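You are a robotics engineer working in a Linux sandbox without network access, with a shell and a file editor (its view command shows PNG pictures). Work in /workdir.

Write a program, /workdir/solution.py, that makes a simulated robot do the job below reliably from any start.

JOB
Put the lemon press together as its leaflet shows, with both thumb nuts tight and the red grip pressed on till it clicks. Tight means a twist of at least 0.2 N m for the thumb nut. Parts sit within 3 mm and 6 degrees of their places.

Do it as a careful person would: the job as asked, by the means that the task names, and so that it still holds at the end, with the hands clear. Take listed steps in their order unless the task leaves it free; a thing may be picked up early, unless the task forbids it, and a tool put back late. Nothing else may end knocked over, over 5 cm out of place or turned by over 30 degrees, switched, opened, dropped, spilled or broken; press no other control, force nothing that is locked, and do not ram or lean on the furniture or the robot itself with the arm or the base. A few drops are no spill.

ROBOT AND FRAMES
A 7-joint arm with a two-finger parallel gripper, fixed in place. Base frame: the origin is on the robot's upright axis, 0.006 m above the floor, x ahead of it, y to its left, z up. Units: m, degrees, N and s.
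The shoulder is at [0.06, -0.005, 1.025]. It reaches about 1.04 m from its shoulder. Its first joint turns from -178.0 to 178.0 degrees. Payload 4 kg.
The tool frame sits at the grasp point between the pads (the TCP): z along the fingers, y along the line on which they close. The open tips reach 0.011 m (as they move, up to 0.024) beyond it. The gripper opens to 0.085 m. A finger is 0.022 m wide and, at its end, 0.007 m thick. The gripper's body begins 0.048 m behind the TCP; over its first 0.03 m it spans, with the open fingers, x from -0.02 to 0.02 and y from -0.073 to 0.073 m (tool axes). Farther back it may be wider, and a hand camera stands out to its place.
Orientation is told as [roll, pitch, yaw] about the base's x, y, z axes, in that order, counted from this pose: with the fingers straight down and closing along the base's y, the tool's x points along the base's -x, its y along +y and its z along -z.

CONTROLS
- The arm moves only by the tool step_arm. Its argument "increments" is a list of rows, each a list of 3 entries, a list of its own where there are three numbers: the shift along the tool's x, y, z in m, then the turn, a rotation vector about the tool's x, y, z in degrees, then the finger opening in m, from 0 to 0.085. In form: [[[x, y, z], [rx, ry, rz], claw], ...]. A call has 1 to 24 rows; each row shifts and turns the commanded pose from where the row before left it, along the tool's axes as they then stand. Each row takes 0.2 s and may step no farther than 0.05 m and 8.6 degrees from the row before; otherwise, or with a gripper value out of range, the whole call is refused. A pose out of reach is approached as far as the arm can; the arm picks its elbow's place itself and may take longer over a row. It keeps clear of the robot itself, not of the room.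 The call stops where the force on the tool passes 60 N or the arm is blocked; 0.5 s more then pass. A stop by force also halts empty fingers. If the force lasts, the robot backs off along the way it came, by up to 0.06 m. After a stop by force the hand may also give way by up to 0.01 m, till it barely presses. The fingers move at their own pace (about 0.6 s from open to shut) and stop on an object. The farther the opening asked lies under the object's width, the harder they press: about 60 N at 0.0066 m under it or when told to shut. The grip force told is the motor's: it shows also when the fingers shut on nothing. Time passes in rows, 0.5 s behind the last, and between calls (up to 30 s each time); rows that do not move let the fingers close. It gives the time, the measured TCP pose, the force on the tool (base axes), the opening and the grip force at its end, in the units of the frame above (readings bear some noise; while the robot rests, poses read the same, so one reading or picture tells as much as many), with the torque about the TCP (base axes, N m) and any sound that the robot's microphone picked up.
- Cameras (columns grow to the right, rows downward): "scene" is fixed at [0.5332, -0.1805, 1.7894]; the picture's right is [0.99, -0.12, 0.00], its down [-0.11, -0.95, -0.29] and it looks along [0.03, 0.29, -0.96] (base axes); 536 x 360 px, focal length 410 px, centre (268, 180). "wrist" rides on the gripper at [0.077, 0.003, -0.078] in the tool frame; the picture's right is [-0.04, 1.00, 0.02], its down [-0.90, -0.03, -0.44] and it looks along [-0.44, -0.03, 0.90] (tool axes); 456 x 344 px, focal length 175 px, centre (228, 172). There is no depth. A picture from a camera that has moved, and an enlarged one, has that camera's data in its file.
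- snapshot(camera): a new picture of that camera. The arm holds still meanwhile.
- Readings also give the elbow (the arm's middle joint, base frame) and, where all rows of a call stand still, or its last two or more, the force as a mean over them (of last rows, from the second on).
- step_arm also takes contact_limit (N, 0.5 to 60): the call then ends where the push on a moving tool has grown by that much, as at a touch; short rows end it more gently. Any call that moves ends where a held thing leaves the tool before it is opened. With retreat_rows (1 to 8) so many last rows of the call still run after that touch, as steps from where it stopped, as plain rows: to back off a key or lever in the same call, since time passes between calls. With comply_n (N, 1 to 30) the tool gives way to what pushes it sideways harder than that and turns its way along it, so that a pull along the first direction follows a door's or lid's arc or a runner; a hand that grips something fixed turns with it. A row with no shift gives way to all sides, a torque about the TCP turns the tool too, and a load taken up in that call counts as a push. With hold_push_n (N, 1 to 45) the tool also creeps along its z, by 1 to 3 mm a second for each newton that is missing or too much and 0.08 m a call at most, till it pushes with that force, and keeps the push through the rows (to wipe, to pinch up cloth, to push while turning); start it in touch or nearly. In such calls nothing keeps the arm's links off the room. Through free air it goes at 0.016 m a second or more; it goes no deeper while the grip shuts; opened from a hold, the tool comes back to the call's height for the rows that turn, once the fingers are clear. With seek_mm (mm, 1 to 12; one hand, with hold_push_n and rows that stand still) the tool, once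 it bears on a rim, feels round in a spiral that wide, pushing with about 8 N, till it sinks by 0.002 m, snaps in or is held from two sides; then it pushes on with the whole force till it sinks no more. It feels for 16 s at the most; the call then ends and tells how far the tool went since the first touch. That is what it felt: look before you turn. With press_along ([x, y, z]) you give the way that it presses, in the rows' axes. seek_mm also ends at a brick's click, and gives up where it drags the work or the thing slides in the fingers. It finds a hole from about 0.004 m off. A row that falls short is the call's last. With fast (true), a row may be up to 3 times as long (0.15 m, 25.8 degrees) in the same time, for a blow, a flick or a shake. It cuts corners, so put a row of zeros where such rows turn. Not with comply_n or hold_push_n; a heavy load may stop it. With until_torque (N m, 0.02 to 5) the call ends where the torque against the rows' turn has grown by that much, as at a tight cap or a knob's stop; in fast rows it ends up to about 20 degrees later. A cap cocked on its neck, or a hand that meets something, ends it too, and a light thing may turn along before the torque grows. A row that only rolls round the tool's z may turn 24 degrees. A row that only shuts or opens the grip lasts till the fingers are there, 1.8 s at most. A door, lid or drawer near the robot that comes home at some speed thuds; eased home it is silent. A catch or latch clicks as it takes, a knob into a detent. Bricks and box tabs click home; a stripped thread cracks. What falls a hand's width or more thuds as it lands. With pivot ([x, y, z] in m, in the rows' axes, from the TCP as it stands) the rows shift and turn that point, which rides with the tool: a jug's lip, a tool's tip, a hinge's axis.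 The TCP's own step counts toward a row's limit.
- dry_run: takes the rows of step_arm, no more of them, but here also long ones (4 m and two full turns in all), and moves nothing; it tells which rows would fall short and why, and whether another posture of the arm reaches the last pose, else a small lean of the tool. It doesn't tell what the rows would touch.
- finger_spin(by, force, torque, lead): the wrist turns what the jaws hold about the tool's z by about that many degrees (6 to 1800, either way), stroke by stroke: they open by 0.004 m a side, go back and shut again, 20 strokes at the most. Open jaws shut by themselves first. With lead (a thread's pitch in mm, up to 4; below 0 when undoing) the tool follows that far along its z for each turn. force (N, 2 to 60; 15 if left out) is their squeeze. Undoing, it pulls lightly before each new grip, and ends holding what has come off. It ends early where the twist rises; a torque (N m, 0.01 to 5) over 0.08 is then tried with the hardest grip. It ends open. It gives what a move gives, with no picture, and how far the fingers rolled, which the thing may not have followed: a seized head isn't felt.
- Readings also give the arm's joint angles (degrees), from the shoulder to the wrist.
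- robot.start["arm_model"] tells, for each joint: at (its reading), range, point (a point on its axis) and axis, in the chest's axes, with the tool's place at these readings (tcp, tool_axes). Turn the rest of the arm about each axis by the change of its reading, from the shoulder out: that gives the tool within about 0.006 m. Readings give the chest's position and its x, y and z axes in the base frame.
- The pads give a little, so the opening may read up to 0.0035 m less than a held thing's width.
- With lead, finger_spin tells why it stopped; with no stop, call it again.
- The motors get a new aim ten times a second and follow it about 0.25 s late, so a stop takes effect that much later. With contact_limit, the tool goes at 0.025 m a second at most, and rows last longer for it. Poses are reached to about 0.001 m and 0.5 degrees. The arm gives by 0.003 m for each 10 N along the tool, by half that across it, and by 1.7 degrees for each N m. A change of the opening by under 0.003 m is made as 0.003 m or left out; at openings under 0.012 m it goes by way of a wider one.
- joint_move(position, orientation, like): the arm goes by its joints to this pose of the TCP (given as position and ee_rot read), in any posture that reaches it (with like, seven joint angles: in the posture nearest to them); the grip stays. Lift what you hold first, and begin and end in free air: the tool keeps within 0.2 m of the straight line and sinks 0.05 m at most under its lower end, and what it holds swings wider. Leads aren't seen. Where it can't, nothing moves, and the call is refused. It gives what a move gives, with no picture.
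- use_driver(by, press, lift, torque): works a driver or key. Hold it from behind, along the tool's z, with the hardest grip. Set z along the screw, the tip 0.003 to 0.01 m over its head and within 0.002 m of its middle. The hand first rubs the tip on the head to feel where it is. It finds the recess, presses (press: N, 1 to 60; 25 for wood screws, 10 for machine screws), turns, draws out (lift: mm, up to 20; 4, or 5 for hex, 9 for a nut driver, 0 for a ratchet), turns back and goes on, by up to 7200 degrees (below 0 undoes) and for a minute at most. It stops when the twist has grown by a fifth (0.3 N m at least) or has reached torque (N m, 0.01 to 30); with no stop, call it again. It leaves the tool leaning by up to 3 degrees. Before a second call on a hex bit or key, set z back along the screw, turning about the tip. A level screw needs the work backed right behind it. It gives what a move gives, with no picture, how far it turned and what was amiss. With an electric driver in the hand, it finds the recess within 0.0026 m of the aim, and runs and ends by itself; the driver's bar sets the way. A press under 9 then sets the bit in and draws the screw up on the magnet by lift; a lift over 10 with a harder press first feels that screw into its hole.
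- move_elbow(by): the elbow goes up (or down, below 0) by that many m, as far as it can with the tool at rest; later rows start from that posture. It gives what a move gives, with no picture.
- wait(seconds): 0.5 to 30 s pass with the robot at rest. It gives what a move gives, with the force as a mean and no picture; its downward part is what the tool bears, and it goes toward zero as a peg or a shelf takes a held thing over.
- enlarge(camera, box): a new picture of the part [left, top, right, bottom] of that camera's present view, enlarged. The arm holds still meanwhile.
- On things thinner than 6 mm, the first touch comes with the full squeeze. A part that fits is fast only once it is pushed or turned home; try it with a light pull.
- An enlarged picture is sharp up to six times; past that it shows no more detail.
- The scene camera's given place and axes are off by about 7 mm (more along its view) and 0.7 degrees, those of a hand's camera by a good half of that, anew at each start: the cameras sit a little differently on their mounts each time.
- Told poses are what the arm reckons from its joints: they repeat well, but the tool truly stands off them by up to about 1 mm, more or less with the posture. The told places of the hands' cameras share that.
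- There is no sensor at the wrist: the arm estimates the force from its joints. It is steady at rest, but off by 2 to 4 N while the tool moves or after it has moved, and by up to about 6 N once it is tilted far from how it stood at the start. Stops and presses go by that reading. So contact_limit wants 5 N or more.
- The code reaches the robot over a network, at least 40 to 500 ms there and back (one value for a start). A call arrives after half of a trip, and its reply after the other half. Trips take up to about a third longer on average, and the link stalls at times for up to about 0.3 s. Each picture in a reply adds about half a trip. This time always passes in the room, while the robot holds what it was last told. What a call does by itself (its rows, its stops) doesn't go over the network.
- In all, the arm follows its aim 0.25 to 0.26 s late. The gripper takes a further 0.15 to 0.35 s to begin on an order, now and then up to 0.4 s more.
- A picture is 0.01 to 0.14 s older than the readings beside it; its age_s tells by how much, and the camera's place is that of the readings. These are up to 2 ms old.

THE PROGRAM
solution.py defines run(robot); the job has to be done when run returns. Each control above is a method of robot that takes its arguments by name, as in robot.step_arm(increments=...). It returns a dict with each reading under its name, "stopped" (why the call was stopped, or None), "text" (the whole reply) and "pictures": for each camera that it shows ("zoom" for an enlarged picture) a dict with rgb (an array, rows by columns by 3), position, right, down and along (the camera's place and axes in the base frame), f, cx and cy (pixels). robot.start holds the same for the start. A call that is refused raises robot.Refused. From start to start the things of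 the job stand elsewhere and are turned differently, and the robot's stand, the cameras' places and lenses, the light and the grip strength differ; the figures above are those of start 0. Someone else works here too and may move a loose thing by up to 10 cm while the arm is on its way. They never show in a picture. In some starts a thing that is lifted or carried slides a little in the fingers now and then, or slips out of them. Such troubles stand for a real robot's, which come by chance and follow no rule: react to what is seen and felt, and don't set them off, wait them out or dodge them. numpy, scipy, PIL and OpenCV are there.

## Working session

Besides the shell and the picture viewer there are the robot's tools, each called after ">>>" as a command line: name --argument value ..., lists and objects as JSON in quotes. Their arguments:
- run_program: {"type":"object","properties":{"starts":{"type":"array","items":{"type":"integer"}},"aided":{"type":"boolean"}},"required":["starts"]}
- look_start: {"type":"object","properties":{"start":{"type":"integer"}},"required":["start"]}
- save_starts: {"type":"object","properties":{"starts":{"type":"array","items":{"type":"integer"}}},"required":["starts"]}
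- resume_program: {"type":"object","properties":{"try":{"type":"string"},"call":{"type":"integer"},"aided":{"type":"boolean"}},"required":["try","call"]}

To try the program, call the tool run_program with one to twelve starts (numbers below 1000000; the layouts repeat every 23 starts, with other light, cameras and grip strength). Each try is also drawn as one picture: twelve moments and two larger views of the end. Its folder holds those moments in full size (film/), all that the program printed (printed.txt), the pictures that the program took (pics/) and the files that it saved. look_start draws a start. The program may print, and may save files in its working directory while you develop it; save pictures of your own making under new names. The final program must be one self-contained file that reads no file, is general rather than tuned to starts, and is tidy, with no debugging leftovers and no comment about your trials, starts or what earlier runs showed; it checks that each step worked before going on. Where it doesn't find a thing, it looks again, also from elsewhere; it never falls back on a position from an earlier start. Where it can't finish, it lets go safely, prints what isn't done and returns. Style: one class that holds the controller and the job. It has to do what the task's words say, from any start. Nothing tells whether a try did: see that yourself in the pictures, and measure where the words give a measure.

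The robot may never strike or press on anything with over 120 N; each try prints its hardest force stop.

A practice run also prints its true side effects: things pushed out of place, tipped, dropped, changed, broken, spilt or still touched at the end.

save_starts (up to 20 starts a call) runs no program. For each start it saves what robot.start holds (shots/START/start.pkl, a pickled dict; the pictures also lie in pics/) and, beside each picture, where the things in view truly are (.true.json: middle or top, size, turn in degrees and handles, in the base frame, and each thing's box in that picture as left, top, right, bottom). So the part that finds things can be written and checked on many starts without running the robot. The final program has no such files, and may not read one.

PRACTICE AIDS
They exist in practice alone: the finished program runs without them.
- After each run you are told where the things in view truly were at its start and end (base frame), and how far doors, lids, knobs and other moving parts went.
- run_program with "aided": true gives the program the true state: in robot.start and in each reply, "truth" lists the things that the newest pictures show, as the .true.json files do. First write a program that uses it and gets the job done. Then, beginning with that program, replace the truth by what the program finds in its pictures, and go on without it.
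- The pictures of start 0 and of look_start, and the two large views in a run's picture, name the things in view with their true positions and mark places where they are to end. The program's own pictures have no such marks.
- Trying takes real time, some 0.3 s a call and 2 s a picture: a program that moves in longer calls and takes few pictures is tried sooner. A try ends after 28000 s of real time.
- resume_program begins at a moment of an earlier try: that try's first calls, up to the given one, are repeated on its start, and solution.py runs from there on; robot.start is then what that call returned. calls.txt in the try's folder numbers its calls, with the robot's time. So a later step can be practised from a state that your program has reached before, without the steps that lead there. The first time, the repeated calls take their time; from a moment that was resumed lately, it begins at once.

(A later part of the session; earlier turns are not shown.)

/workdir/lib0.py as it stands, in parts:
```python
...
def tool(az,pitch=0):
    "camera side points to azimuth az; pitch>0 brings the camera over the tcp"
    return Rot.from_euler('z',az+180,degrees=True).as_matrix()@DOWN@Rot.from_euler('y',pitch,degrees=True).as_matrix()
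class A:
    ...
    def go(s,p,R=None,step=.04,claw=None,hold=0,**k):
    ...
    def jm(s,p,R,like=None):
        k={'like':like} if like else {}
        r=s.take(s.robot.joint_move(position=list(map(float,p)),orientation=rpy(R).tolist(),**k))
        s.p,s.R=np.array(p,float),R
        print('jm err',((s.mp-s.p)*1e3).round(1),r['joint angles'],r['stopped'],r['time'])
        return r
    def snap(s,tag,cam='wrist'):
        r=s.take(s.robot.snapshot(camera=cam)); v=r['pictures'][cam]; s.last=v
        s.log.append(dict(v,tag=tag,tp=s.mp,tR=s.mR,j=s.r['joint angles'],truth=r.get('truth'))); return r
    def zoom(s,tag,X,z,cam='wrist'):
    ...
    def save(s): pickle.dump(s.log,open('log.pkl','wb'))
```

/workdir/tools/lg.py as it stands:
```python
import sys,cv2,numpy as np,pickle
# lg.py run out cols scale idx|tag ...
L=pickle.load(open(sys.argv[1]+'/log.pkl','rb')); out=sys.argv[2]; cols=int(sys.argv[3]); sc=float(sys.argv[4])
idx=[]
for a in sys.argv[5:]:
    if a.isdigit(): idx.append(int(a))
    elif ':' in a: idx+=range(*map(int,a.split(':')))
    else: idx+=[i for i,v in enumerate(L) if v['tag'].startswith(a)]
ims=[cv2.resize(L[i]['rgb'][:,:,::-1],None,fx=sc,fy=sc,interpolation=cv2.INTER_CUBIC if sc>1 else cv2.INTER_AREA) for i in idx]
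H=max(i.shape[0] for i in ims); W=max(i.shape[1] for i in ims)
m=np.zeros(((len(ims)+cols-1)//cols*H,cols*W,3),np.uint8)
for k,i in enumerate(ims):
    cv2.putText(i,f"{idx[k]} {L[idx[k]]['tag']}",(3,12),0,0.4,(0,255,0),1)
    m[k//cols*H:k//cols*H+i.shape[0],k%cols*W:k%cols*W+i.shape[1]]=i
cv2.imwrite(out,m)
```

View /workdir/pics/m.png

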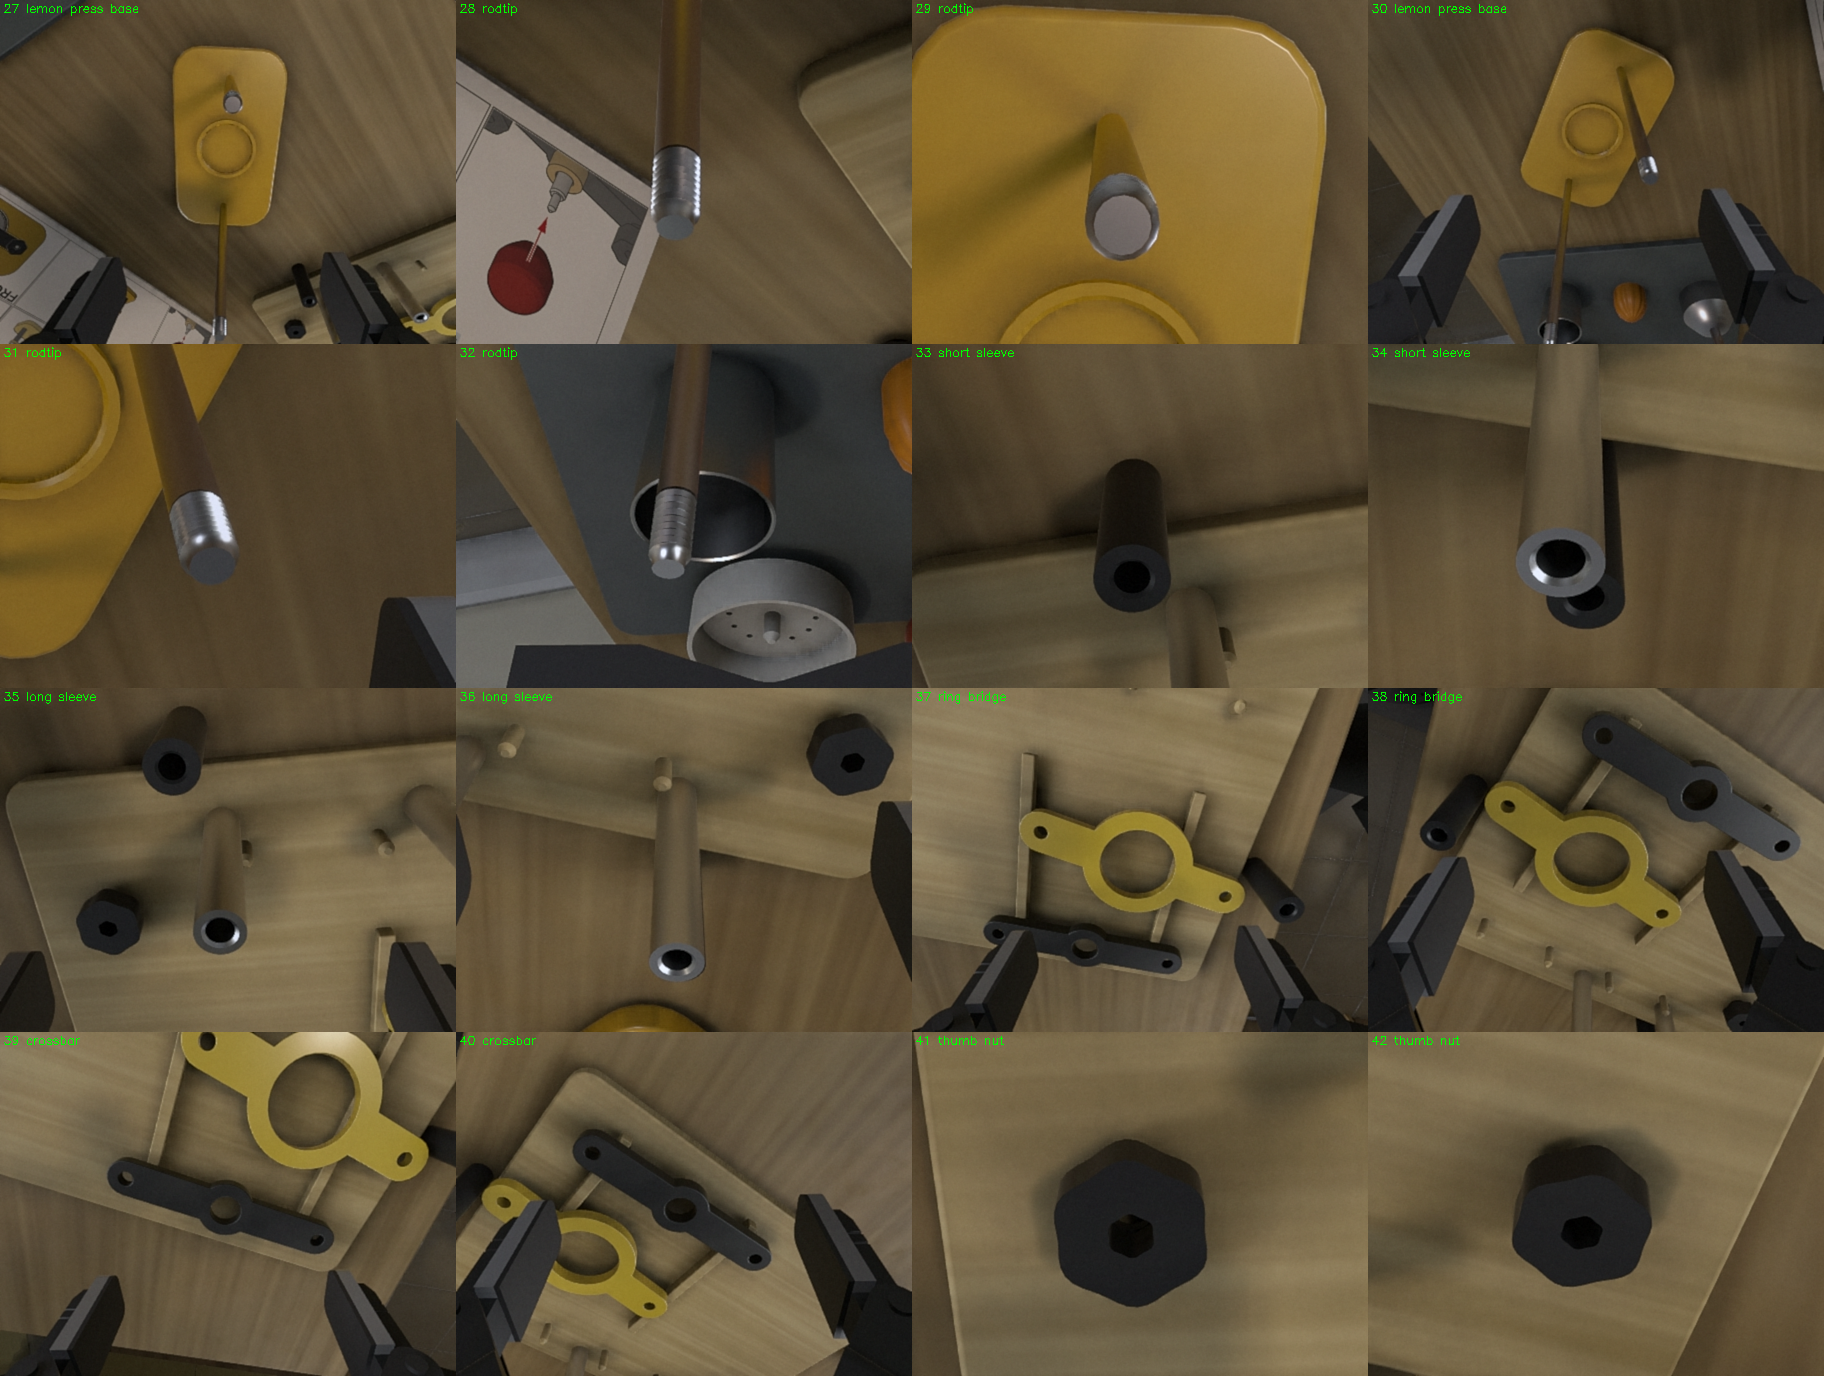

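View /workdir/pics/m2.png

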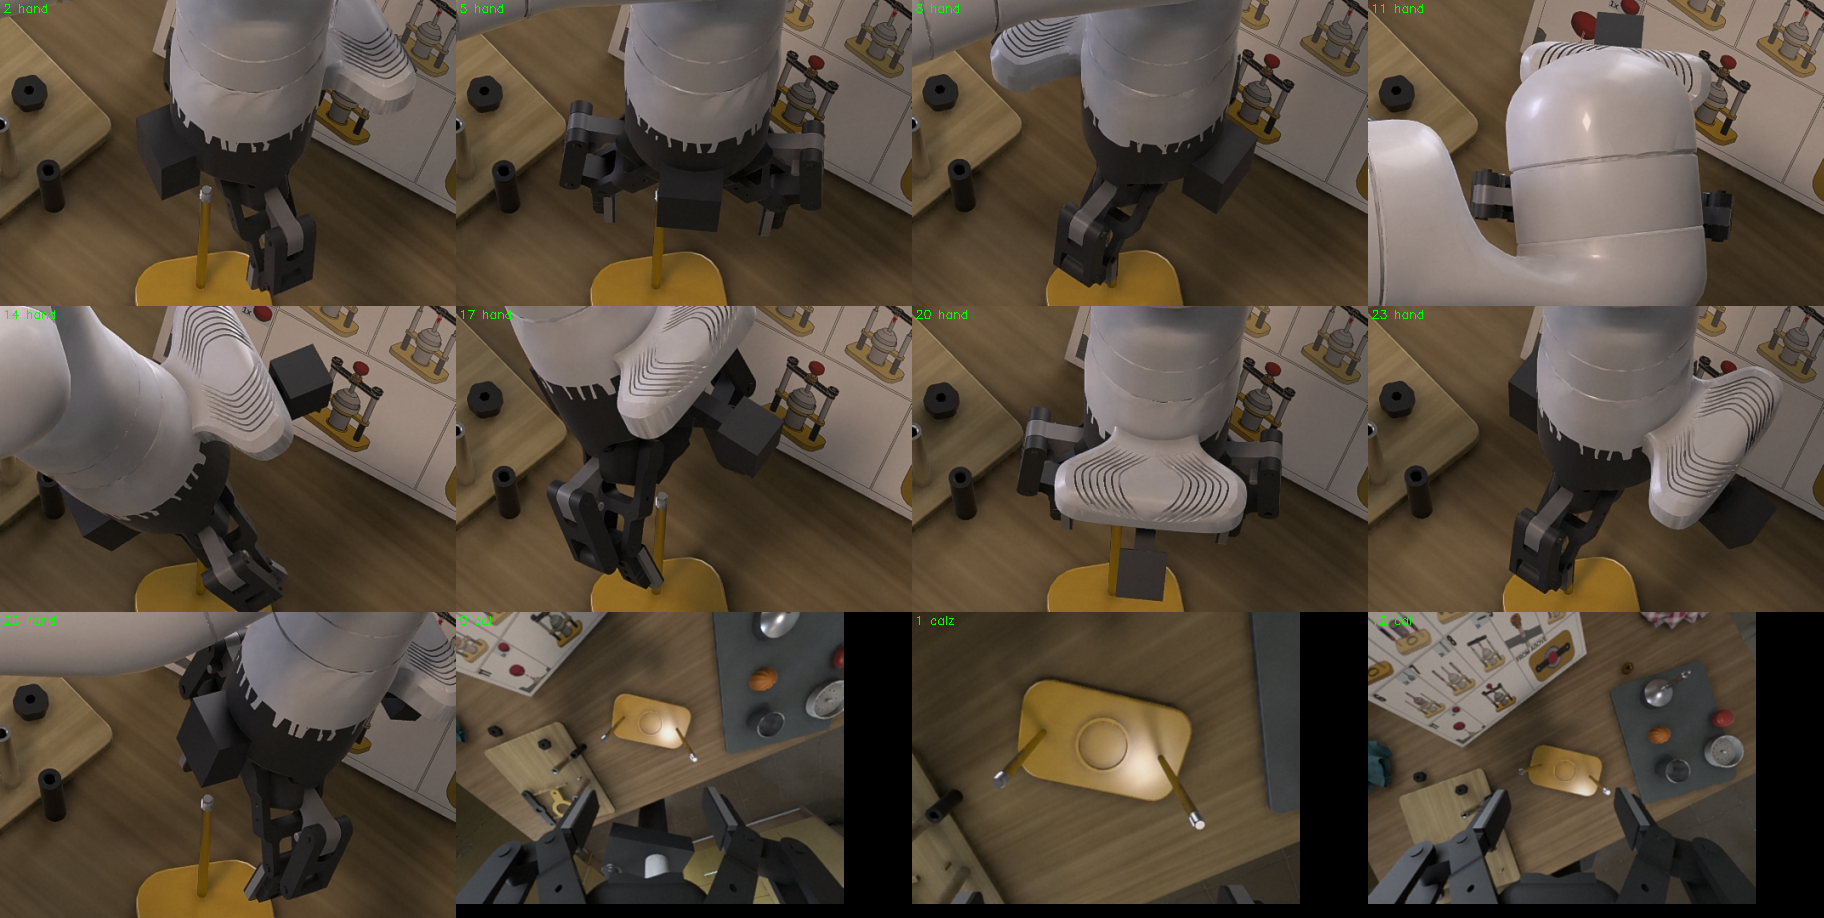

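```bash
cd /workdir; cat > tools/ba0.py <<'E'
import pickle,cv2,numpy as np,sys,time,itertools
from scipy.spatial.transform import Rotation as Rot
from scipy.optimize import least_squares
from scipy.sparse import coo_matrix
from scipy.sparse.csgraph import connected_components
L=pickle.load(open(sys.argv[1]+'/log.pkl','rb'))
V=[v for v in L[:int(sys.argv[2])] if v['tag'] in sys.argv[3].split(',') or (sys.argv[3]=='all' and v['tag']!='hand')]
sift=cv2.SIFT_create(1200,contrastThreshold=0.015,enable_precise_upscale=True)
K=[];D=[]
for v in V:
    k,d=sift.detectAndCompute(cv2.cvtColor(v['rgb'],cv2.COLOR_RGB2GRAY),None)
    K.append((np.array([p.pt for p in k])+.5-[v['cx'],v['cy']])/v['f']); D.append(d)
C=np.array([[v['right'],v['down'],v['along']] for v in V]); c=np.array([v['position'] for v in V]); F=np.array([v['f'] for v in V])
off=np.cumsum([0]+[len(k) for k in K]); E=[]
for i,j in itertools.combinations(range(len(V)),2):
    b=c[j]-c[i]
    if np.linalg.norm(b)<.01 or len(K[j])<2: continue
    m=np.array([(a.queryIdx,a.trainIdx) for a,b_ in cv2.BFMatcher().knnMatch(D[i],D[j],2) if a.distance<.72*b_.distance]).reshape(-1,2)
    if len(m)<5: continue
    ra=np.c_[K[i][m[:,0]],np.ones(len(m))]@C[i]; rb=np.c_[K[j][m[:,1]],np.ones(len(m))]@C[j]
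    ra/=np.linalg.norm(ra,axis=1)[:,None]; rb/=np.linalg.norm(rb,axis=1)[:,None]
    n=np.cross(ra,rb); nn=np.linalg.norm(n,axis=1)+1e-9; gap=abs(n@b)/nn
    t=np.einsum('ij,ij->i',np.cross(b,rb),n)/nn**2; X=c[i]+t[:,None]*ra
    ok=(gap<.015)&(t>.13)&(X[:,2]>.65)&(X[:,2]<1.02)&(np.linalg.norm(K[i][m[:,0]]-K[j][m[:,1]],axis=1)>.03)
    E+=list(m[ok]+[off[i],off[j]])
E=np.array(E); N=off[-1]
_,lab=connected_components(coo_matrix((np.ones(len(E)),E.T),(N,N)),directed=False)
vi=np.repeat(np.arange(len(V)),np.diff(off)); U=np.vstack(K)
_,pose=np.unique(c.round(3),axis=0,return_inverse=True); NP=pose.max()+1
keep=np.bincount(lab)[lab]>=3
def run(keep,mode,x0=None):
    _,tr=np.unique(lab[keep],return_inverse=True); v=vi[keep]; u=U[keep]; nt=tr.max()+1
    def res(x,raw=False):
        Cc=Rot.from_rotvec(x[:3]*1e-3).as_matrix()@C; cc=c+x[3:6]*1e-3@C; uu=u; pr=[x[:3]/7,x[3:6]/4]
        if 'f' in mode: uu=u*(1+x[6]*1e-3+x[7]*1e-3*(u**2).sum(1,keepdims=True))
        if 'p' in mode:
            y=x[8:].reshape(-1,6); Cc=Rot.from_rotvec(y[pose,:3]*1e-3).as_matrix()@Cc; cc=cc+y[pose,3:]*1e-3; pr+=[(y/[.7,.7,.7,.3,.3,.3]).ravel()]
        d=np.einsum('ni,nij->nj',np.c_[uu,np.ones(len(u))],Cc[v]); d/=np.linalg.norm(d,axis=1)[:,None]
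        P=(np.eye(3)-d[:,:,None]*d[:,None,:])*(F[v]**2)[:,None,None]
        A=np.zeros((nt,3,3)); b=np.zeros((nt,3)); np.add.at(A,tr,P); np.add.at(b,tr,np.einsum('nij,nj->ni',P,cc[v]))
        X=np.linalg.solve(A+1e-6*np.eye(3),b[...,None])[...,0]
        q=np.einsum('nij,nj->ni',Cc[v],X[tr]-cc[v]); r=(q[:,:2]/q[:,2:]-uu)*F[v,None]
        if raw: return r,tr,X
        r=r/.3; r=r/(1+(r**2).sum(1,keepdims=True)/2)**.25
        return np.concatenate([r.ravel()]+pr+[x[6:8]/100])
    x=np.zeros(8+(NP*6 if 'p' in mode else 0))
    if x0 is not None: x[:6]=x0[:6]
    s=least_squares(res,x,max_nfev=25); r,tr,X=res(s.x,True)
    e=np.linalg.norm(r,axis=1)
    print(mode,nt,len(u),s.x[:8].round(2),'sd',np.sqrt(np.diag(np.linalg.inv(s.jac.T@s.jac)))[:6].round(2),'med',np.median(e).round(3))
    if 'p' in mode: print('   pose sd',s.x[8:].reshape(-1,6).std(0).round(2))
    w=np.zeros(nt); np.maximum.at(w,tr,e)
    return s.x,w[tr]
x=None
for th in (6,2.5,1.5):
    x,w=run(keep,'',x); keep[np.where(keep)[0][w>th]]=False
run(keep,'',x); run(keep,'f',x); run(keep,'p',x); run(keep,'fp',x)
E
time python3 tools/ba0.py runs/004_start0 27 cal; time python3 tools/ba0.py runs/004_start0 27 calz;  time python3 tools/ba0.py runs/004_start0 43 all
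```

```text
 346 1411 [-2.55  2.01 -4.19  3.28 -0.71 -5.16  0.    0.  ] sd [0.22 0.18 0.25 0.1  0.88 2.72] med 0.305
 317 1241 [-2.68  2.27 -4.26  3.4  -0.13 -3.06  0.    0.  ] sd [0.23 0.19 0.25 0.1  0.87 2.68] med 0.267
 297 1158 [-2.69  2.26 -4.3   3.38  0.11 -2.4   0.    0.  ] sd [0.23 0.19 0.25 0.1  0.87 2.67] med 0.246
 277 1073 [-2.69  2.36 -4.35  3.42  0.19 -2.11  0.    0.  ] sd [0.23 0.19 0.26 0.1  0.87 2.69] med 0.231
f 277 1073 [ -0.52   2.33  -4.51   3.33   0.94  -6.12 -20.26  -8.59] sd [0.48 0.21 0.27 0.1  0.86 2.94] med 0.229
p 277 1073 [-2.8   0.64 -1.97  2.76  0.99  0.6  -0.   -0.  ] sd [0.47 0.57 1.4  0.2  1.26 3.7 ] med 0.174
   pose sd [0.21 0.3  0.66 0.14 0.13 0.15]
fp 277 1073 [  0.48   0.54  -1.66   2.62   3.03  -0.11 -28.03 -10.73] sd [0.74 0.6  1.46 0.2  1.22 3.73] med 0.175
   pose sd [0.18 0.41 0.74 0.19 0.12 0.18]
 43 174 [23.77 -1.54 -1.3   2.29 -9.79  2.73  0.    0.  ] sd [2.04 0.99 1.21 0.35 1.72 3.57] med 3.376
 26 90 [-7.29 -4.66  1.67  1.19  0.87 -0.42  0.    0.  ] sd [1.78 1.02 1.13 0.37 1.39 3.71] med 1.75
 12 39 [-11.03  -2.28  -0.45   1.9    2.18   0.35   0.     0.  ] sd [2.06 0.93 1.26 0.31 1.4  3.76] med 0.723
 8 26 [-11.28  -2.44  -0.22   1.89   2.39   0.24   0.     0.  ] sd [2.36 0.98 1.67 0.31 1.46 3.78] med 0.488
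f 8 26 [ -6.15  -3.38   1.75   1.72   2.28  -0.09 -23.97  11.22] sd [3.08 1.   1.56 0.32 1.63 3.79] med 0.388
p 8 26 [-13.27  -3.02   0.63   1.7    3.14  -0.41   0.     0.  ] sd [2.88 1.31 2.34 0.45 1.62 3.83] med 0.316
   pose sd [0.34 0.23 0.2  0.12 0.08 0.04]
fp 8 26 [ -8.63  -3.51   2.02   1.63   3.78  -0.78 -28.45   6.85] sd [3.74 1.38 2.34 0.45 2.08 3.86] med 0.298
   pose sd [0.28 0.26 0.17 0.12 0.07 0.04]
 481 2186 [-1.17  0.73 -4.86  2.62 -1.73 -6.13  0.    0.  ] sd [0.2  0.13 0.2  0.06 0.08 0.12] med 0.589
 375 1512 [-2.87  1.77 -4.75  3.15 -1.17 -6.47  0.    0.  ] sd [0.2  0.13 0.21 0.06 0.08 0.12] med 0.308
 333 1319 [-3.16  2.02 -4.66  3.28 -1.06 -6.52  0.    0.  ] sd [0.21 0.16 0.22 0.08 0.09 0.13] med 0.268
 306 1204 [-3.04  2.09 -4.59  3.32 -1.15 -6.64  0.    0.  ] sd [0.21 0.16 0.23 0.08 0.09 0.14] med 0.245
f 306 1204 [-2.48  2.09 -4.6   3.31 -1.31 -9.17 -5.54 -2.69] sd [0.28 0.17 0.23 0.08 0.12 0.68] med 0.245
p 306 1204 [-2.98  1.65 -5.55  3.01 -1.22 -6.32 -0.    0.  ] sd [0.43 0.4  0.7  0.15 0.25 0.53] med 0.188
   pose sd [0.23 0.29 0.41 0.12 0.12 0.09]
fp 306 1204 [-1.98  1.72 -5.51  3.   -1.59 -9.24 -7.38 -2.29] sd [0.53 0.41 0.72 0.16 0.27 0.96] med 0.186
   pose sd [0.25 0.3  0.42 0.13 0.12 0.11]
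real	0m2.069s
user	0m3.390s
sys	0m0.142s

real	0m0.911s
user	0m1.378s
sys	0m0.098s

real	0m4.685s
user	0m8.461s
sys	0m0.255s
```

```bash
cd /workdir
cat lib0.py > solution.py; cat >> solution.py <<'E'
def run(robot):
    a=A(robot); T=robot.start['truth']
    th={}
    for t in T: th.setdefault(t['name'],[]).append(t)
    b=np.array(th['lemon press base'][0]['centre']); az=np.degrees(np.arctan2(b[1],b[0]-.06))
    r=a.go([a.p[0],a.p[1],1.08]); print(list(r['pictures']))
    r=a.jm([b[0],b[1],1.05],tool(az),like=[az,20,0,85,0,75,0])
    a.go(a.p-[0,0,.03])
    t0=time.time()
    for d,n in ((.0003,8),(-.0006,5),(.001,4)):
        for i in range(n): a.go(a.p+[d,0,0])
    print('real per call',(time.time()-t0)/17)
    for i in range(4): a.go(a.p+[0,.0004,.005*(-1)**i])
    for i in range(6): a.go(a.p,a.R@Rot.from_euler('z',.2,degrees=True).as_matrix())
    for i in range(6): a.go(a.p+[0,0,.03*(-1)**i],hold=2)
    for w in (.085,.07,.055,.04,.025,.012,0):
        r=a.go(a.p,claw=w); print(w,r['opening'],r['time']); a.snap('fing%d'%(w*1000))
    a.go(a.p,claw=.085)
    def pol(az,r,z): return [.06+r*np.cos(np.radians(az)),r*np.sin(np.radians(az)),z]
    t0=time.time(); s0=a.r['time']
    for da,r,z,h,pt in ((25,.42,1.08,0,25),(45,.45,1.05,70,25),(20,.55,1.02,110,0),(0,.5,1.08,70,35),(-20,.55,1.08,0,25),(-35,.6,1.05,-70,25),(-15,.6,1.02,-110,0),(0,.5,1.05,-70,30)):
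        a.go(pol(az+da,r,z),tool(az+da+h,pt)); a.snap('cal')
        for y in (-.11,.11): a.zoom('calz',a.mp+a.mR@[0,y,.2],2)
    print('real',time.time()-t0,'sim',a.r['time']-s0)
    for n in ('steel beaker','pip strainer','reamer cone','palm grip','domed plunger','guide bush'):
        t=th[n][-1]; c=np.array(t['centre']); az=np.degrees(np.arctan2(c[1],c[0]-.06)); rr=np.hypot(c[1],c[0]-.06)
        top=t['foot_top_z'][1]
        for k,(h,pt,back,side,z) in enumerate(((0,40,.0,0,.9),(0,55,.10,0.0,.86),(0,62,.17,0.0,.83),(0,35,.0,-.07,.89))):
            if k in (1,2) and n=='guide bush': side=-.06
            R=tool(az+h,pt); p=np.array(pol(az+np.degrees(side/rr),max(rr-back,.58 if pt>50 else 0),z))
            if k==0: a.go([a.p[0],a.p[1],1.0]); a.go([p[0],p[1],1.0],R)
            a.go(p,R)
            cam=a.mp+a.mR@[.077,0,-.078]; dist=np.linalg.norm(cam-c)
            a.zoom(n,c,float(np.clip(dist*344/175/(1.35*max(t['size'])+.012),1,6)))
            if n=='domed plunger': a.zoom('stemtip',[c[0],c[1],top-.01],6)
    a.save()
E
```

```text
(no output)
```

>>> run_program --starts '[0,2]' --aided true

```text
start 0: the program ran to its end; ended at 137 s after 147 calls; force stops 0; side effects: none; picture: runs/005_start0/film.png
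truly, at the start (base frame, m): lemon press base middle [0.612, 0.175, 0.827], turned 93.0 degrees; steel beaker middle [0.684, -0.071, 0.77], turned -67.0 degrees; short sleeve middle [0.206, 0.314, 0.763], turned 92.0 degrees; short sleeve middle [0.499, 0.335, 0.763], turned 41.0 degrees; ring bridge middle [0.277, 0.37, 0.757], turned 26.0 degrees; pip strainer middle [0.764, -0.189, 0.757], turned 22.0 degrees; reamer cone middle [0.764, -0.03, 0.763], turned 10.0 degrees; domed plunger middle [0.857, 0.009, 0.803], turned -60.0 degrees; long sleeve middle [0.397, 0.311, 0.785], turned 164.0 degrees; long sleeve middle [0.466, 0.361, 0.785], turned -30.0 degrees; crossbar middle [0.253, 0.448, 0.758], turned -145.0 degrees; guide bush middle [0.909, 0.091, 0.743], turned 138.0 degrees; thumb nut middle [0.486, 0.555, 0.742], turned -22.0 degrees; thumb nut middle [0.489, 0.426, 0.753], turned 97.0 degrees; palm grip middle [0.842, -0.163, 0.759], turned -77.0 degrees
truly, at the end (base frame, m): lemon press base middle [0.612, 0.175, 0.827], turned 93.0 degrees; steel beaker middle [0.684, -0.071, 0.77], turned -67.0 degrees; short sleeve middle [0.206, 0.314, 0.763], turned 92.0 degrees; short sleeve middle [0.499, 0.335, 0.763], turned 41.0 degrees; ring bridge middle [0.277, 0.37, 0.757], turned 26.0 degrees; pip strainer middle [0.764, -0.189, 0.757], turned 22.0 degrees; reamer cone middle [0.764, -0.03, 0.763], turned 10.0 degrees; domed plunger middle [0.829, -0.004, 0.803], turned -61.0 degrees; long sleeve middle [0.397, 0.311, 0.785], turned 164.0 degrees; long sleeve middle [0.466, 0.361, 0.785], turned -30.0 degrees; crossbar middle [0.253, 0.448, 0.758], turned -145.0 degrees; guide bush middle [0.909, 0.091, 0.743], turned 138.0 degrees; thumb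 nut middle [0.486, 0.555, 0.742], turned -22.0 degrees; thumb nut middle [0.489, 0.426, 0.753], turned 97.0 degrees; palm grip middle [0.842, -0.163, 0.759], turned -77.0 degrees; draining board middle [0.781, -0.068, 0.739], turned -58.0 degrees
576 -0.0997  0.89  ] err [ 1.1 -1.5 -0.2] [0.09 0.3  0.1 ] F [0.6, -2.3, 1.4] j [-20.0, 43.6, -16.5, 85.1, 19.5, 18.7, -7.7] 
go [ 0.7576 -0.0997  1.    ] err [ 0.3 -0.  -0.5] [0.09 0.1  0.1 ] F [0.7, -2.5, 0.4] j [-22.4, 36.5, -21.5, 77.0, 15.9, 34.2, -4.1] 
go [ 0.842 -0.163  1.   ] err [ 1.5  0.1 -0.8] [0.38 0.33 0.13] F [1.4, -1.5, 2.8] j [-18.5, 46.4, -14.5, 59.5, 16.8, 36.0, -9.7] 
go [ 0.842 -0.163  0.9  ] err [ 0.6 -0.2  0.4] [ 0.22 -0.05  0.17] F [0.9, -1.6, 1.5] j [-17.4, 51.6, -11.2, 68.0, 20.0, 21.8, -14.1] 
go [ 0.7441 -0.1426  0.86  ] err [ 0.6  0.2 -0.7] [ 0.02  0.1  -0.13] F [-0.3, -1.5, 1.0] j [-4.2, 46.3, 11.3, 107.2, 10.4, -28.5, -15.7] 
go [ 0.6756 -0.1283  0.83  ] err [ 0.3 -0.3 -0.5] [ 0.25  0.05 -0.08] F [0.3, -2.5, 2.0] j [-4.9, 51.4, 9.7, 123.9, 3.6, -56.9, -9.3] 
go [ 0.8247 -0.2308  0.89  ] err [ 1.   0.2 -1.6] [ 0.28  0.15 -0.05] F [-0.6, -2.0, 0.7] j [-24.5, 54.6, -14.1, 60.8, 13.0, 31.1, -1.2] 
go [ 0.8247 -0.2308  1.    ] err [ 0.4  0.7 -1.2] [ 0.24 -0.05 -0.05] F [0.9, -2.5, 1.3] j [-24.3, 49.1, -15.4, 51.4, 11.2, 45.8, 0.5] 
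go [0.857 0.009 1.   ] err [ 0.3 -0.9 -0.7] [-0.08 -0.   -0.01] F [1.0, -2.1, 1.0] j [-5.0, 45.5, -11.9, 61.0, 14.8, 34.5, -8.9] 
go [0.857 0.009 0.9  ] err [ 0.   0.2 -0.3] [-0.08 -0.   -0.01] F [0.9, -2.0, 0.3] j [-3.5, 51.0, -8.3, 68.8, 16.0, 21.0, -11.7] 
go [0.757  0.0079 0.86  ] err [ 0.7 -1.1  1.7] [0.06 0.   0.13] F [1.4, -3.6, 3.2] j [6.0, 45.7, 8.6, 107.5, 9.0, -28.4, -12.6] 
go [0.687  0.0071 0.83  ] err [ 1.  -0.5  0.7] [0.04 0.2  0.04] F [0.6, -2.0, 2.1] j [6.4, 51.0, 8.3, 124.1, 3.2, -56.7, -7.6] 
go [ 0.8547 -0.0609  0.89  ] err [ 0.1 -0.6 -0.4] [0.33 0.2  0.28] F [0.4, -2.8, 0.2] j [-12.1, 54.2, -13.5, 61.5, 11.5, 30.8, 0.2] 
go [ 0.8547 -0.0609  1.    ] err [ 0.2 -0.4 -2.6] [0.33 0.2  0.28] F [0.9, -1.6, 0.7] j [-11.9, 48.9, -14.6, 51.7, 9.9, 45.8, 1.6] 
go [0.909 0.091 1.   ] err [ 0.5 -1.   0.4] [0.07 0.11 0.15] F [0.7, -2.7, 0.8] j [2.3, 55.2, -11.3, 40.6, 12.3, 44.9, -4.8] 
go [0.909 0.091 0.9  ] err [ 0.1 -0.2  0.2] [0.07 0.11 0.15] F [2.0, -3.0, 1.0] j [2.5, 59.2, -9.2, 50.7, 13.0, 30.8, -6.9] 
go [0.8134 0.0275 0.86  ] err [ 0.7  1.1 -0.9] [ 0.08  0.31 -0.05] F [-0.1, -1.7, 2.2] j [-1.5, 50.1, -2.4, 94.8, 11.8, -19.8, -6.2] 
go [0.7434 0.025  0.83  ] err [ 1.5  1.1 -0.1] [-0.07  0.19  0.19] F [1.3, -3.4, 1.7] j [-6.1, 53.2, -7.7, 112.5, 5.2, -46.7, 5.5] 
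go [0.9136 0.0212 0.89  ] err [ 0.9 -0.4  0. ] [0.23 0.13 0.15] F [0.4, -3.2, 0.8] j [-2.6, 62.9, -8.3, 41.1, 4.5, 41.5, 4.8]

start 2: the program ran to its end; ended at 151 s after 147 calls; force stops 0; side effects: none; picture: runs/005_start2/film.png
truly, at the start (base frame, m): lemon press base middle [0.586, 0.112, 0.829], turned -106.0 degrees; steel beaker middle [0.651, -0.085, 0.774], turned 61.0 degrees; short sleeve middle [0.282, 0.279, 0.777], turned -57.0 degrees; short sleeve middle [0.487, 0.31, 0.766], turned -131.0 degrees; ring bridge middle [0.292, 0.377, 0.76], turned -162.0 degrees; pip strainer middle [0.694, -0.174, 0.761], turned 131.0 degrees; reamer cone middle [0.781, -0.085, 0.767], turned 139.0 degrees; domed plunger middle [0.837, 0.011, 0.807], turned -163.0 degrees; long sleeve middle [0.387, 0.321, 0.788], turned -33.0 degrees; long sleeve middle [0.438, 0.374, 0.788], turned -136.0 degrees; crossbar middle [0.26, 0.436, 0.761], turned 23.0 degrees; guide bush middle [0.417, 0.537, 0.758], turned -127.0 degrees; thumb nut middle [0.722, 0.065, 0.757], turned -147.0 degrees; thumb nut middle [0.554, 0.442, 0.744], turned 112.0 degrees; palm grip middle [0.938, -0.162, 0.754], turned 64.0 degrees; peg board middle [0.357, 0.387, 0.75], turned -52.0 degrees
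truly, at the end (base frame, m): lemon press base middle [0.578, 0.113, 0.829], turned -110.0 degrees; steel beaker middle [0.635, -0.11, 0.774], turned 43.0 degrees; short sleeve middle [0.282, 0.279, 0.777], turned -57.0 degrees; short sleeve middle [0.493, 0.3, 0.766], turned -122.0 degrees; ring bridge middle [0.292, 0.377, 0.76], turned -162.0 degrees; pip strainer middle [0.694, -0.174, 0.761], turned 131.0 degrees; reamer cone middle [0.781, -0.085, 0.767], turned 139.0 degrees; domed plunger middle [0.837, 0.011, 0.807], turned -163.0 degrees; long sleeve middle [0.387, 0.321, 0.788], turned -33.0 degrees; long sleeve middle [0.513, 0.334, 0.744], turned 124.0 degrees; crossbar middle [0.26, 0.436, 0.761], turned 23.0 degrees; guide bush middle [0.417, 0.537, 0.758], turned -127.0 degrees; thumb nut middle [0.722, 0.065, 0.757], turned -147.0 degrees; thumb nut middle [0.554, 0.442, 0.744], turned 112.0 degrees; palm grip middle [0.938, -0.162, 0.754], turned 64.0 degrees; peg board middle [0.357, 0.387, 0.75], turned -52.0 degrees
0, -0.3] j [-23.8, 46.0, -17.4, 80.6, 21.6, 20.8, -9.3] 
go [ 0.7695 -0.154   1.    ] err [ 0.3 -0.7 -0.8] [-0.   -0.   -0.08] F [-1.2, -2.2, -0.8] j [-26.0, 39.3, -22.2, 72.1, 17.8, 36.4, -5.1] 
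go [ 0.938 -0.162  1.   ] err [ 0.8  0.3 -1.1] [0.05 0.3  0.25] F [-1.9, -0.7, -1.6] j [-12.8, 66.6, -17.5, 16.4, 17.9, 58.0, -2.7] 
go [ 0.938 -0.162  0.9  ] err [ 1.2 -0.3  1.2] [0.   0.   0.25] F [-0.8, -1.3, -0.5] j [-14.4, 67.3, -15.5, 33.2, 18.7, 40.7, -6.5] 
go [ 0.8397 -0.1439  0.86  ] err [0.4 0.1 0.3] [ 0.17 -0.34  0.48] F [-1.2, -2.2, -0.8] j [-5.3, 53.2, 9.5, 87.1, 19.1, -16.4, -24.3] 
go [ 0.7708 -0.1312  0.83  ] err [ 0.4  0.8 -0.8] [0.19 0.27 0.12] F [-2.0, -2.0, 0.7] j [-5.9, 54.3, 7.0, 105.7, 3.6, -41.6, -8.0] 
go [ 0.9226 -0.2303  0.89  ] err [ 1.  -0.5 -1.3] [ 0.14 -0.13  0.17] F [-1.7, -0.5, -0.1] j [-17.7, 73.6, -11.1, 17.5, 7.6, 54.3, 5.0] 
go [ 0.9226 -0.2303  1.    ] err [ -1.1   0.2 -50.1] [-0.15 -0.38 -0.  ] F [-0.7, -2.8, -0.4] j [-16.3, 74.4, -6.0, 4.0, 2.6, 66.3, 5.9] 
go [0.837 0.011 1.   ] err [ -1.8  -0.4 -52. ] [-0.07 -0.4   0.12] F [-0.8, -1.3, 0.5] j [-1.3, 44.5, -3.7, 72.4, 5.9, 22.8, -4.0] 
go [0.837 0.011 0.9  ] err [ -1.1  -0.  -50.8] [-0.07 -0.4   0.12] F [-1.8, -0.9, 0.5] j [-0.3, 52.1, -1.9, 77.2, 6.1, 10.3, -4.9] 
go [0.737  0.0096 0.86  ] err [ -0.8   0.2 -51.1] [-0.16 -0.6   0.04] F [-2.6, -2.9, -0.7] j [3.6, 51.8, 4.2, 111.6, 2.6, -39.0, -4.6] 
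go [0.667  0.0086 0.83  ] err [  5.8  -2.5 -37.8] [-1.43 -0.36  0.35] F [3.9, -3.2, 19.4] j [4.6, 57.7, 5.5, 125.5, 1.2, -65.4, -3.6] 
go [ 0.8348 -0.0589  0.89  ] err [ -0.8   0.  -50.8] [-0.08 -0.3   0.03] F [-1.5, -0.1, -1.7] j [-12.2, 55.0, -12.8, 70.5, 15.2, 20.5, -3.6] 
go [ 0.8348 -0.0589  1.    ] err [ -1.6   0.1 -51.5] [-0.08 -0.4   0.03] F [-1.6, 0.4, 0.2] j [-13.3, 47.5, -15.5, 64.7, 13.2, 33.9, -1.6] 
go [0.417 0.537 1.   ] err [ -1.9  -0.4 -55. ] [-0.25 -0.2  -0.24] F [-1.3, -0.8, -0.5] j [53.5, 29.9, -4.6, 101.4, 18.2, 9.2, -17.3] 
go [0.417 0.537 0.9  ] err [ -2.2   0.1 -53.7] [-0.04 -0.43 -0.01] F [-0.7, -0.9, -0.6] j [60.0, 40.2, 4.9, 106.7, 17.1, -7.4, -18.7] 
go [0.4246 0.4511 0.86  ] err [ -1.9  -0.5 -53.4] [-0.01 -0.2  -0.03] F [-2.0, -2.5, 1.1] j [47.3, 49.5, 0.4, 129.3, 9.5, -53.9, -0.4] 
go [0.4246 0.4511 0.83  ] err [  6.1   2.8 -24.9] [-2.92 -3.32 -0.09] F [0.9, -4.1, 43.5] j [45.0, 55.3, -3.7, 130.2, 5.0, -66.5, 8.9] 
go [0.4731 0.4952 0.89  ] err [ -1.4  -0.3 -53.4] [-0.17 -0.08  0.1 ] F [-1.5, -0.2, 2.0] j [41.9, 41.9, -9.0, 101.2, 11.7, 2.7, -1.7]
```

```bash
cd /workdir; ls runs; R=$(ls -d runs/*start0 | tail -1); head -56 $R/printed.txt | sed 's/ j .*//'; grep -h real runs/*/printed.txt
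```

```text
002_start4
004_start0
005_start0
005_start2
go [ 0.4486 -0.0968  1.08  ] err [0.3 0.  0.3] [0. 0. 0.] F [0.2, -0.7, 0.5]
[]
jm err [ 0.   0.1 -0.4] [25.6, 39.3, 19.7, 50.3, -12.3, 92.0, 6.8] None 10.5
go [0.612 0.175 1.02 ] err [ 0.1 -0.4  0.8] [ 0.    0.   -0.19] F [0.0, -2.2, 0.4]
go [0.6123 0.175  1.02  ] err [ 0.  -0.4  0.3] [ 0.    0.   -0.19] F [0.2, -2.1, 0.1]
go [0.6126 0.175  1.02  ] err [-0.3 -0.4  0.4] [ 0.    0.   -0.19] F [0.2, -2.1, 0.1]
go [0.6129 0.175  1.02  ] err [ 0.3 -0.6  0.2] [ 0.    0.   -0.19] F [0.0, -1.6, 0.5]
go [0.6132 0.175  1.02  ] err [ 0.1 -0.6  0.1] [ 0.    0.   -0.19] F [-0.1, -1.6, 0.5]
go [0.6135 0.175  1.02  ] err [-0.2 -0.6  0.1] [ 0.    0.   -0.19] F [0.0, -1.6, 0.5]
go [0.6138 0.175  1.02  ] err [ 0.2 -0.1 -0.6] [ 0.    0.   -0.19] F [-0.4, -0.5, 0.2]
go [0.6141 0.175  1.02  ] err [-0.1 -0.1 -0.1] [ 0.    0.   -0.19] F [-0.2, -0.4, 0.7]
go [0.6144 0.175  1.02  ] err [ 0.6 -0.1  0. ] [ 0.    0.   -0.19] F [0.1, -0.7, 0.7]
go [0.6138 0.175  1.02  ] err [0.8 0.  0.1] [ 0.    0.   -0.19] F [0.1, -0.7, 0.6]
go [0.6132 0.175  1.02  ] err [0.2 0.5 0.1] [ 0.    0.   -0.19] F [0.2, -1.0, 0.5]
go [0.6126 0.175  1.02  ] err [-0.3  0.3  0.3] [ 0.    0.   -0.19] F [1.0, -1.2, 0.1]
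go [0.612 0.175 1.02 ] err [0.4 0.  0.1] [ 0.    0.   -0.19] F [1.0, -1.2, 0.1]
go [0.6114 0.175  1.02  ] err [0.  0.4 0.1] [ 0.    0.   -0.19] F [1.3, -1.4, 0.3]
go [0.6124 0.175  1.02  ] err [ 0.   0.1 -0.1] [ 0.    0.   -0.19] F [0.6, -2.0, 0.6]
go [0.6134 0.175  1.02  ] err [ 0.2 -0.2 -0.1] [ 0.    0.   -0.19] F [0.6, -1.4, 1.0]
go [0.6144 0.175  1.02  ] err [ 0.2 -0.2  0. ] [ 0.    0.   -0.19] F [0.4, -1.3, 0.7]
go [0.6154 0.175  1.02  ] err [ 0.1 -0.2  0. ] [ 0.    0.   -0.19] F [-0.3, -1.9, 0.5]
real per call 0.5297350743237663
go [0.6154 0.1754 1.025 ] err [ 0.4 -0.1  0.2] [ 0.    0.   -0.19] F [-0.5, -0.9, 0.4]
go [0.6154 0.1758 1.02  ] err [-0.3  0.7  0.2] [ 0.    0.   -0.19] F [0.9, -0.8, 0.7]
go [0.6154 0.1762 1.025 ] err [-0.2 -0.2 -0.6] [ 0.03 -0.1  -0.19] F [0.2, -1.6, 0.4]
go [0.6154 0.1766 1.02  ] err [0.3 0.4 0. ] [ 0.    0.   -0.19] F [0.2, -1.2, 0.2]
go [0.6154 0.1766 1.02  ] err [ 0.3  0.4 -0.1] [0.   0.   0.01] F [0.2, -1.3, 0.4]
go [0.6154 0.1766 1.02  ] err [0.3 0.4 0. ] [0.   0.   0.21] F [0.2, -1.3, 0.4]
go [0.6154 0.1766 1.02  ] err [0.3 0.4 0. ] [ 0.    0.   -0.09] F [0.3, -0.8, 0.5]
go [0.6154 0.1766 1.02  ] err [0.3 0.4 0. ] [0.   0.   0.11] F [0.3, -0.8, 0.5]
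go [0.6154 0.1766 1.02  ] err [0.3 0.4 0. ] [0.   0.   0.31] F [0.4, -0.9, 0.5]
go [0.6154 0.1766 1.02  ] err [0.3 0.4 0. ] [0.   0.   0.01] F [-0.2, -0.9, 0.7]
go [0.6154 0.1766 1.05  ] err [ 0.3 -0.2 -0.1] [ 0.03 -0.1   0.01] F [0.0, -2.0, 0.5]
go [0.6154 0.1766 1.02  ] err [-0.2  0.2 -0.2] [0.   0.   0.01] F [0.2, 0.1, 0.0]
go [0.6154 0.1766 1.05  ] err [-0.1  0.3  0.1] [ 0.03 -0.1   0.01] F [-1.0, -1.8, 0.5]
go [0.6154 0.1766 1.02  ] err [0.2 0.2 0.2] [0.   0.   0.01] F [-0.1, 0.1, 0.6]
go [0.6154 0.1766 1.05  ] err [-0.2  0.3  0.3] [ 0.03 -0.1   0.01] F [-0.7, -0.6, 1.2]
go [0.6154 0.1766 1.02  ] err [ 0.1 -0.2 -0.2] [0.   0.   0.01] F [-0.3, -0.6, 0.5]
go [0.6154 0.1766 1.02  ] err [ 0.1 -0.2 -0.1] [0.   0.   0.01] F [-0.3, -0.6, 0.6]
0.085 0.085 39.4
go [0.6154 0.1766 1.02  ] err [ 0.1 -0.2 -0.1] [0.   0.   0.01] F [-0.4, -0.6, 0.5]
0.07 0.0698 40.6
go [0.6154 0.1766 1.02  ] err [ 0.1 -0.2 -0.1] [0.   0.   0.01] F [-0.4, -0.6, 0.5]
0.055 0.0554 41.9
go [0.6154 0.1766 1.02  ] err [ 0.1 -0.2 -0.1] [0.   0.   0.01] F [-0.2, -0.7, 0.6]
0.04 0.0402 43.1
go [0.6154 0.1766 1.02  ] err [ 0.1 -0.2 -0.1] [0.   0.   0.01] F [-0.3, -0.7, 0.5]
0.025 0.0254 44.4
go [0.6154 0.1766 1.02  ] err [ 0.1 -0.2 -0.1] [0.   0.   0.01] F [-0.3, -0.6, 0.6]
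0.012 0.0121 45.4
go [0.6154 0.1766 1.02  ] err [ 0.1 -0.2 -0.1] [0.   0.   0.01] F [-0.3, -0.7, 0.6]
0 0.0 46.6
go [0.6154 0.1766 1.02  ] err [ 0.1 -0.2 -0.1] [0.   0.   0.01] F [-0.3, -0.6, 0.6]
go [0.3692 0.2842 1.08  ] err [0.8 0.2 0.1] [ 0.   -0.    0.01] F [0.1, -2.1, 1.0]
go [0.2672 0.3995 1.05  ] err [ 0.  -0.1 -0.4] [0.   0.   0.01] F [0.4, -2.0, -0.6]
go [0.4958 0.3355 1.02  ] err [-0.8  0.7 -0.3] [-0.03  0.14 -0.19] F [-0.3, -1.9, 0.3]
real per call 0.5297350743237663
real 23.184027433395386 sim 24.4
real per call 0.558823543436387
real 27.12418532371521 sim 27.0
```

```bash
cd /workdir; python3 tools/lg.py runs/005_start0 pics/m.png 4 0.9 steel pip reamer palm; python3 tools/lg.py runs/005_start0 pics/m2.png 4 0.9 domed stem guide fing85 fing55 fing25 fing0; python3 tools/ba0.py runs/005_start0 100 cal,calz | tail -6;  python3 tools/ba0.py runs/005_start0 100 calz | tail -6; python3 tools/ba0.py runs/005_start0 100 cal | tail -6
```

```text
 251 960 [-2.15  1.28 -6.73  2.82 -1.4  -7.77  0.    0.  ] sd [0.27 0.24 0.27 0.14 0.14 0.19] med 0.318
f 251 960 [-2.1   1.34 -6.74  2.84 -1.4  -6.96  2.76 -0.26] sd [0.28 0.25 0.27 0.14 0.14 0.48] med 0.312
p 251 960 [-1.86  1.55 -8.24  3.04 -1.53 -7.17 -0.   -0.  ] sd [0.54 0.45 0.83 0.23 0.29 0.76] med 0.259
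   pose sd [0.21 0.45 0.38 0.13 0.13 0.18]
fp 251 960 [-1.69  1.56 -8.28  3.06 -1.59 -8.08 -2.28 -1.82] sd [0.55 0.45 0.83 0.23 0.29 1.09] med 0.26
   pose sd [0.23 0.45 0.32 0.12 0.14 0.22]
 63 203 [-4.71  1.   -7.43  2.84 -0.16 -7.5   0.    0.  ] sd [0.67 0.43 0.46 0.23 0.3  0.3 ] med 0.296
f 63 203 [-3.03  1.19 -7.46  2.82 -0.77 -2.57 14.38 -0.97] sd [0.74 0.48 0.46 0.25 0.33 0.92] med 0.256
p 63 203 [-1.62  2.33 -7.67  3.45 -1.55 -6.99  0.    0.  ] sd [1.12 0.83 0.96 0.41 0.53 0.86] med 0.206
   pose sd [0.26 0.38 0.4  0.13 0.1  0.1 ]
fp 63 203 [-1.39  2.77 -7.69  3.61 -1.64 -6.94  1.08 -3.16] sd [1.12 0.87 0.95 0.42 0.53 1.53] med 0.21
   pose sd [0.28 0.38 0.39 0.13 0.11 0.11]
 107 362 [-0.23  2.21 -5.69  3.2  -2.35 -8.62  0.    0.  ] sd [0.4  0.38 0.49 0.22 0.2  0.36] med 0.303
f 107 362 [ -0.46   2.08  -6.12   3.17  -2.3  -13.95 -13.39  -1.96] sd [0.41 0.38 0.51 0.23 0.21 0.93] med 0.267
p 107 362 [-2.75  1.82 -6.78  3.08 -1.18 -6.67  0.   -0.  ] sd [0.67 0.58 1.12 0.31 0.37 0.95] med 0.195
   pose sd [0.22 0.46 0.42 0.11 0.1  0.18]
fp 107 362 [-2.47  1.77 -6.79  3.05 -1.33 -8.35 -3.88 -1.42] sd [0.69 0.58 1.13 0.31 0.38 1.56] med 0.192
   pose sd [0.21 0.46 0.33 0.11 0.11 0.2 ]
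```

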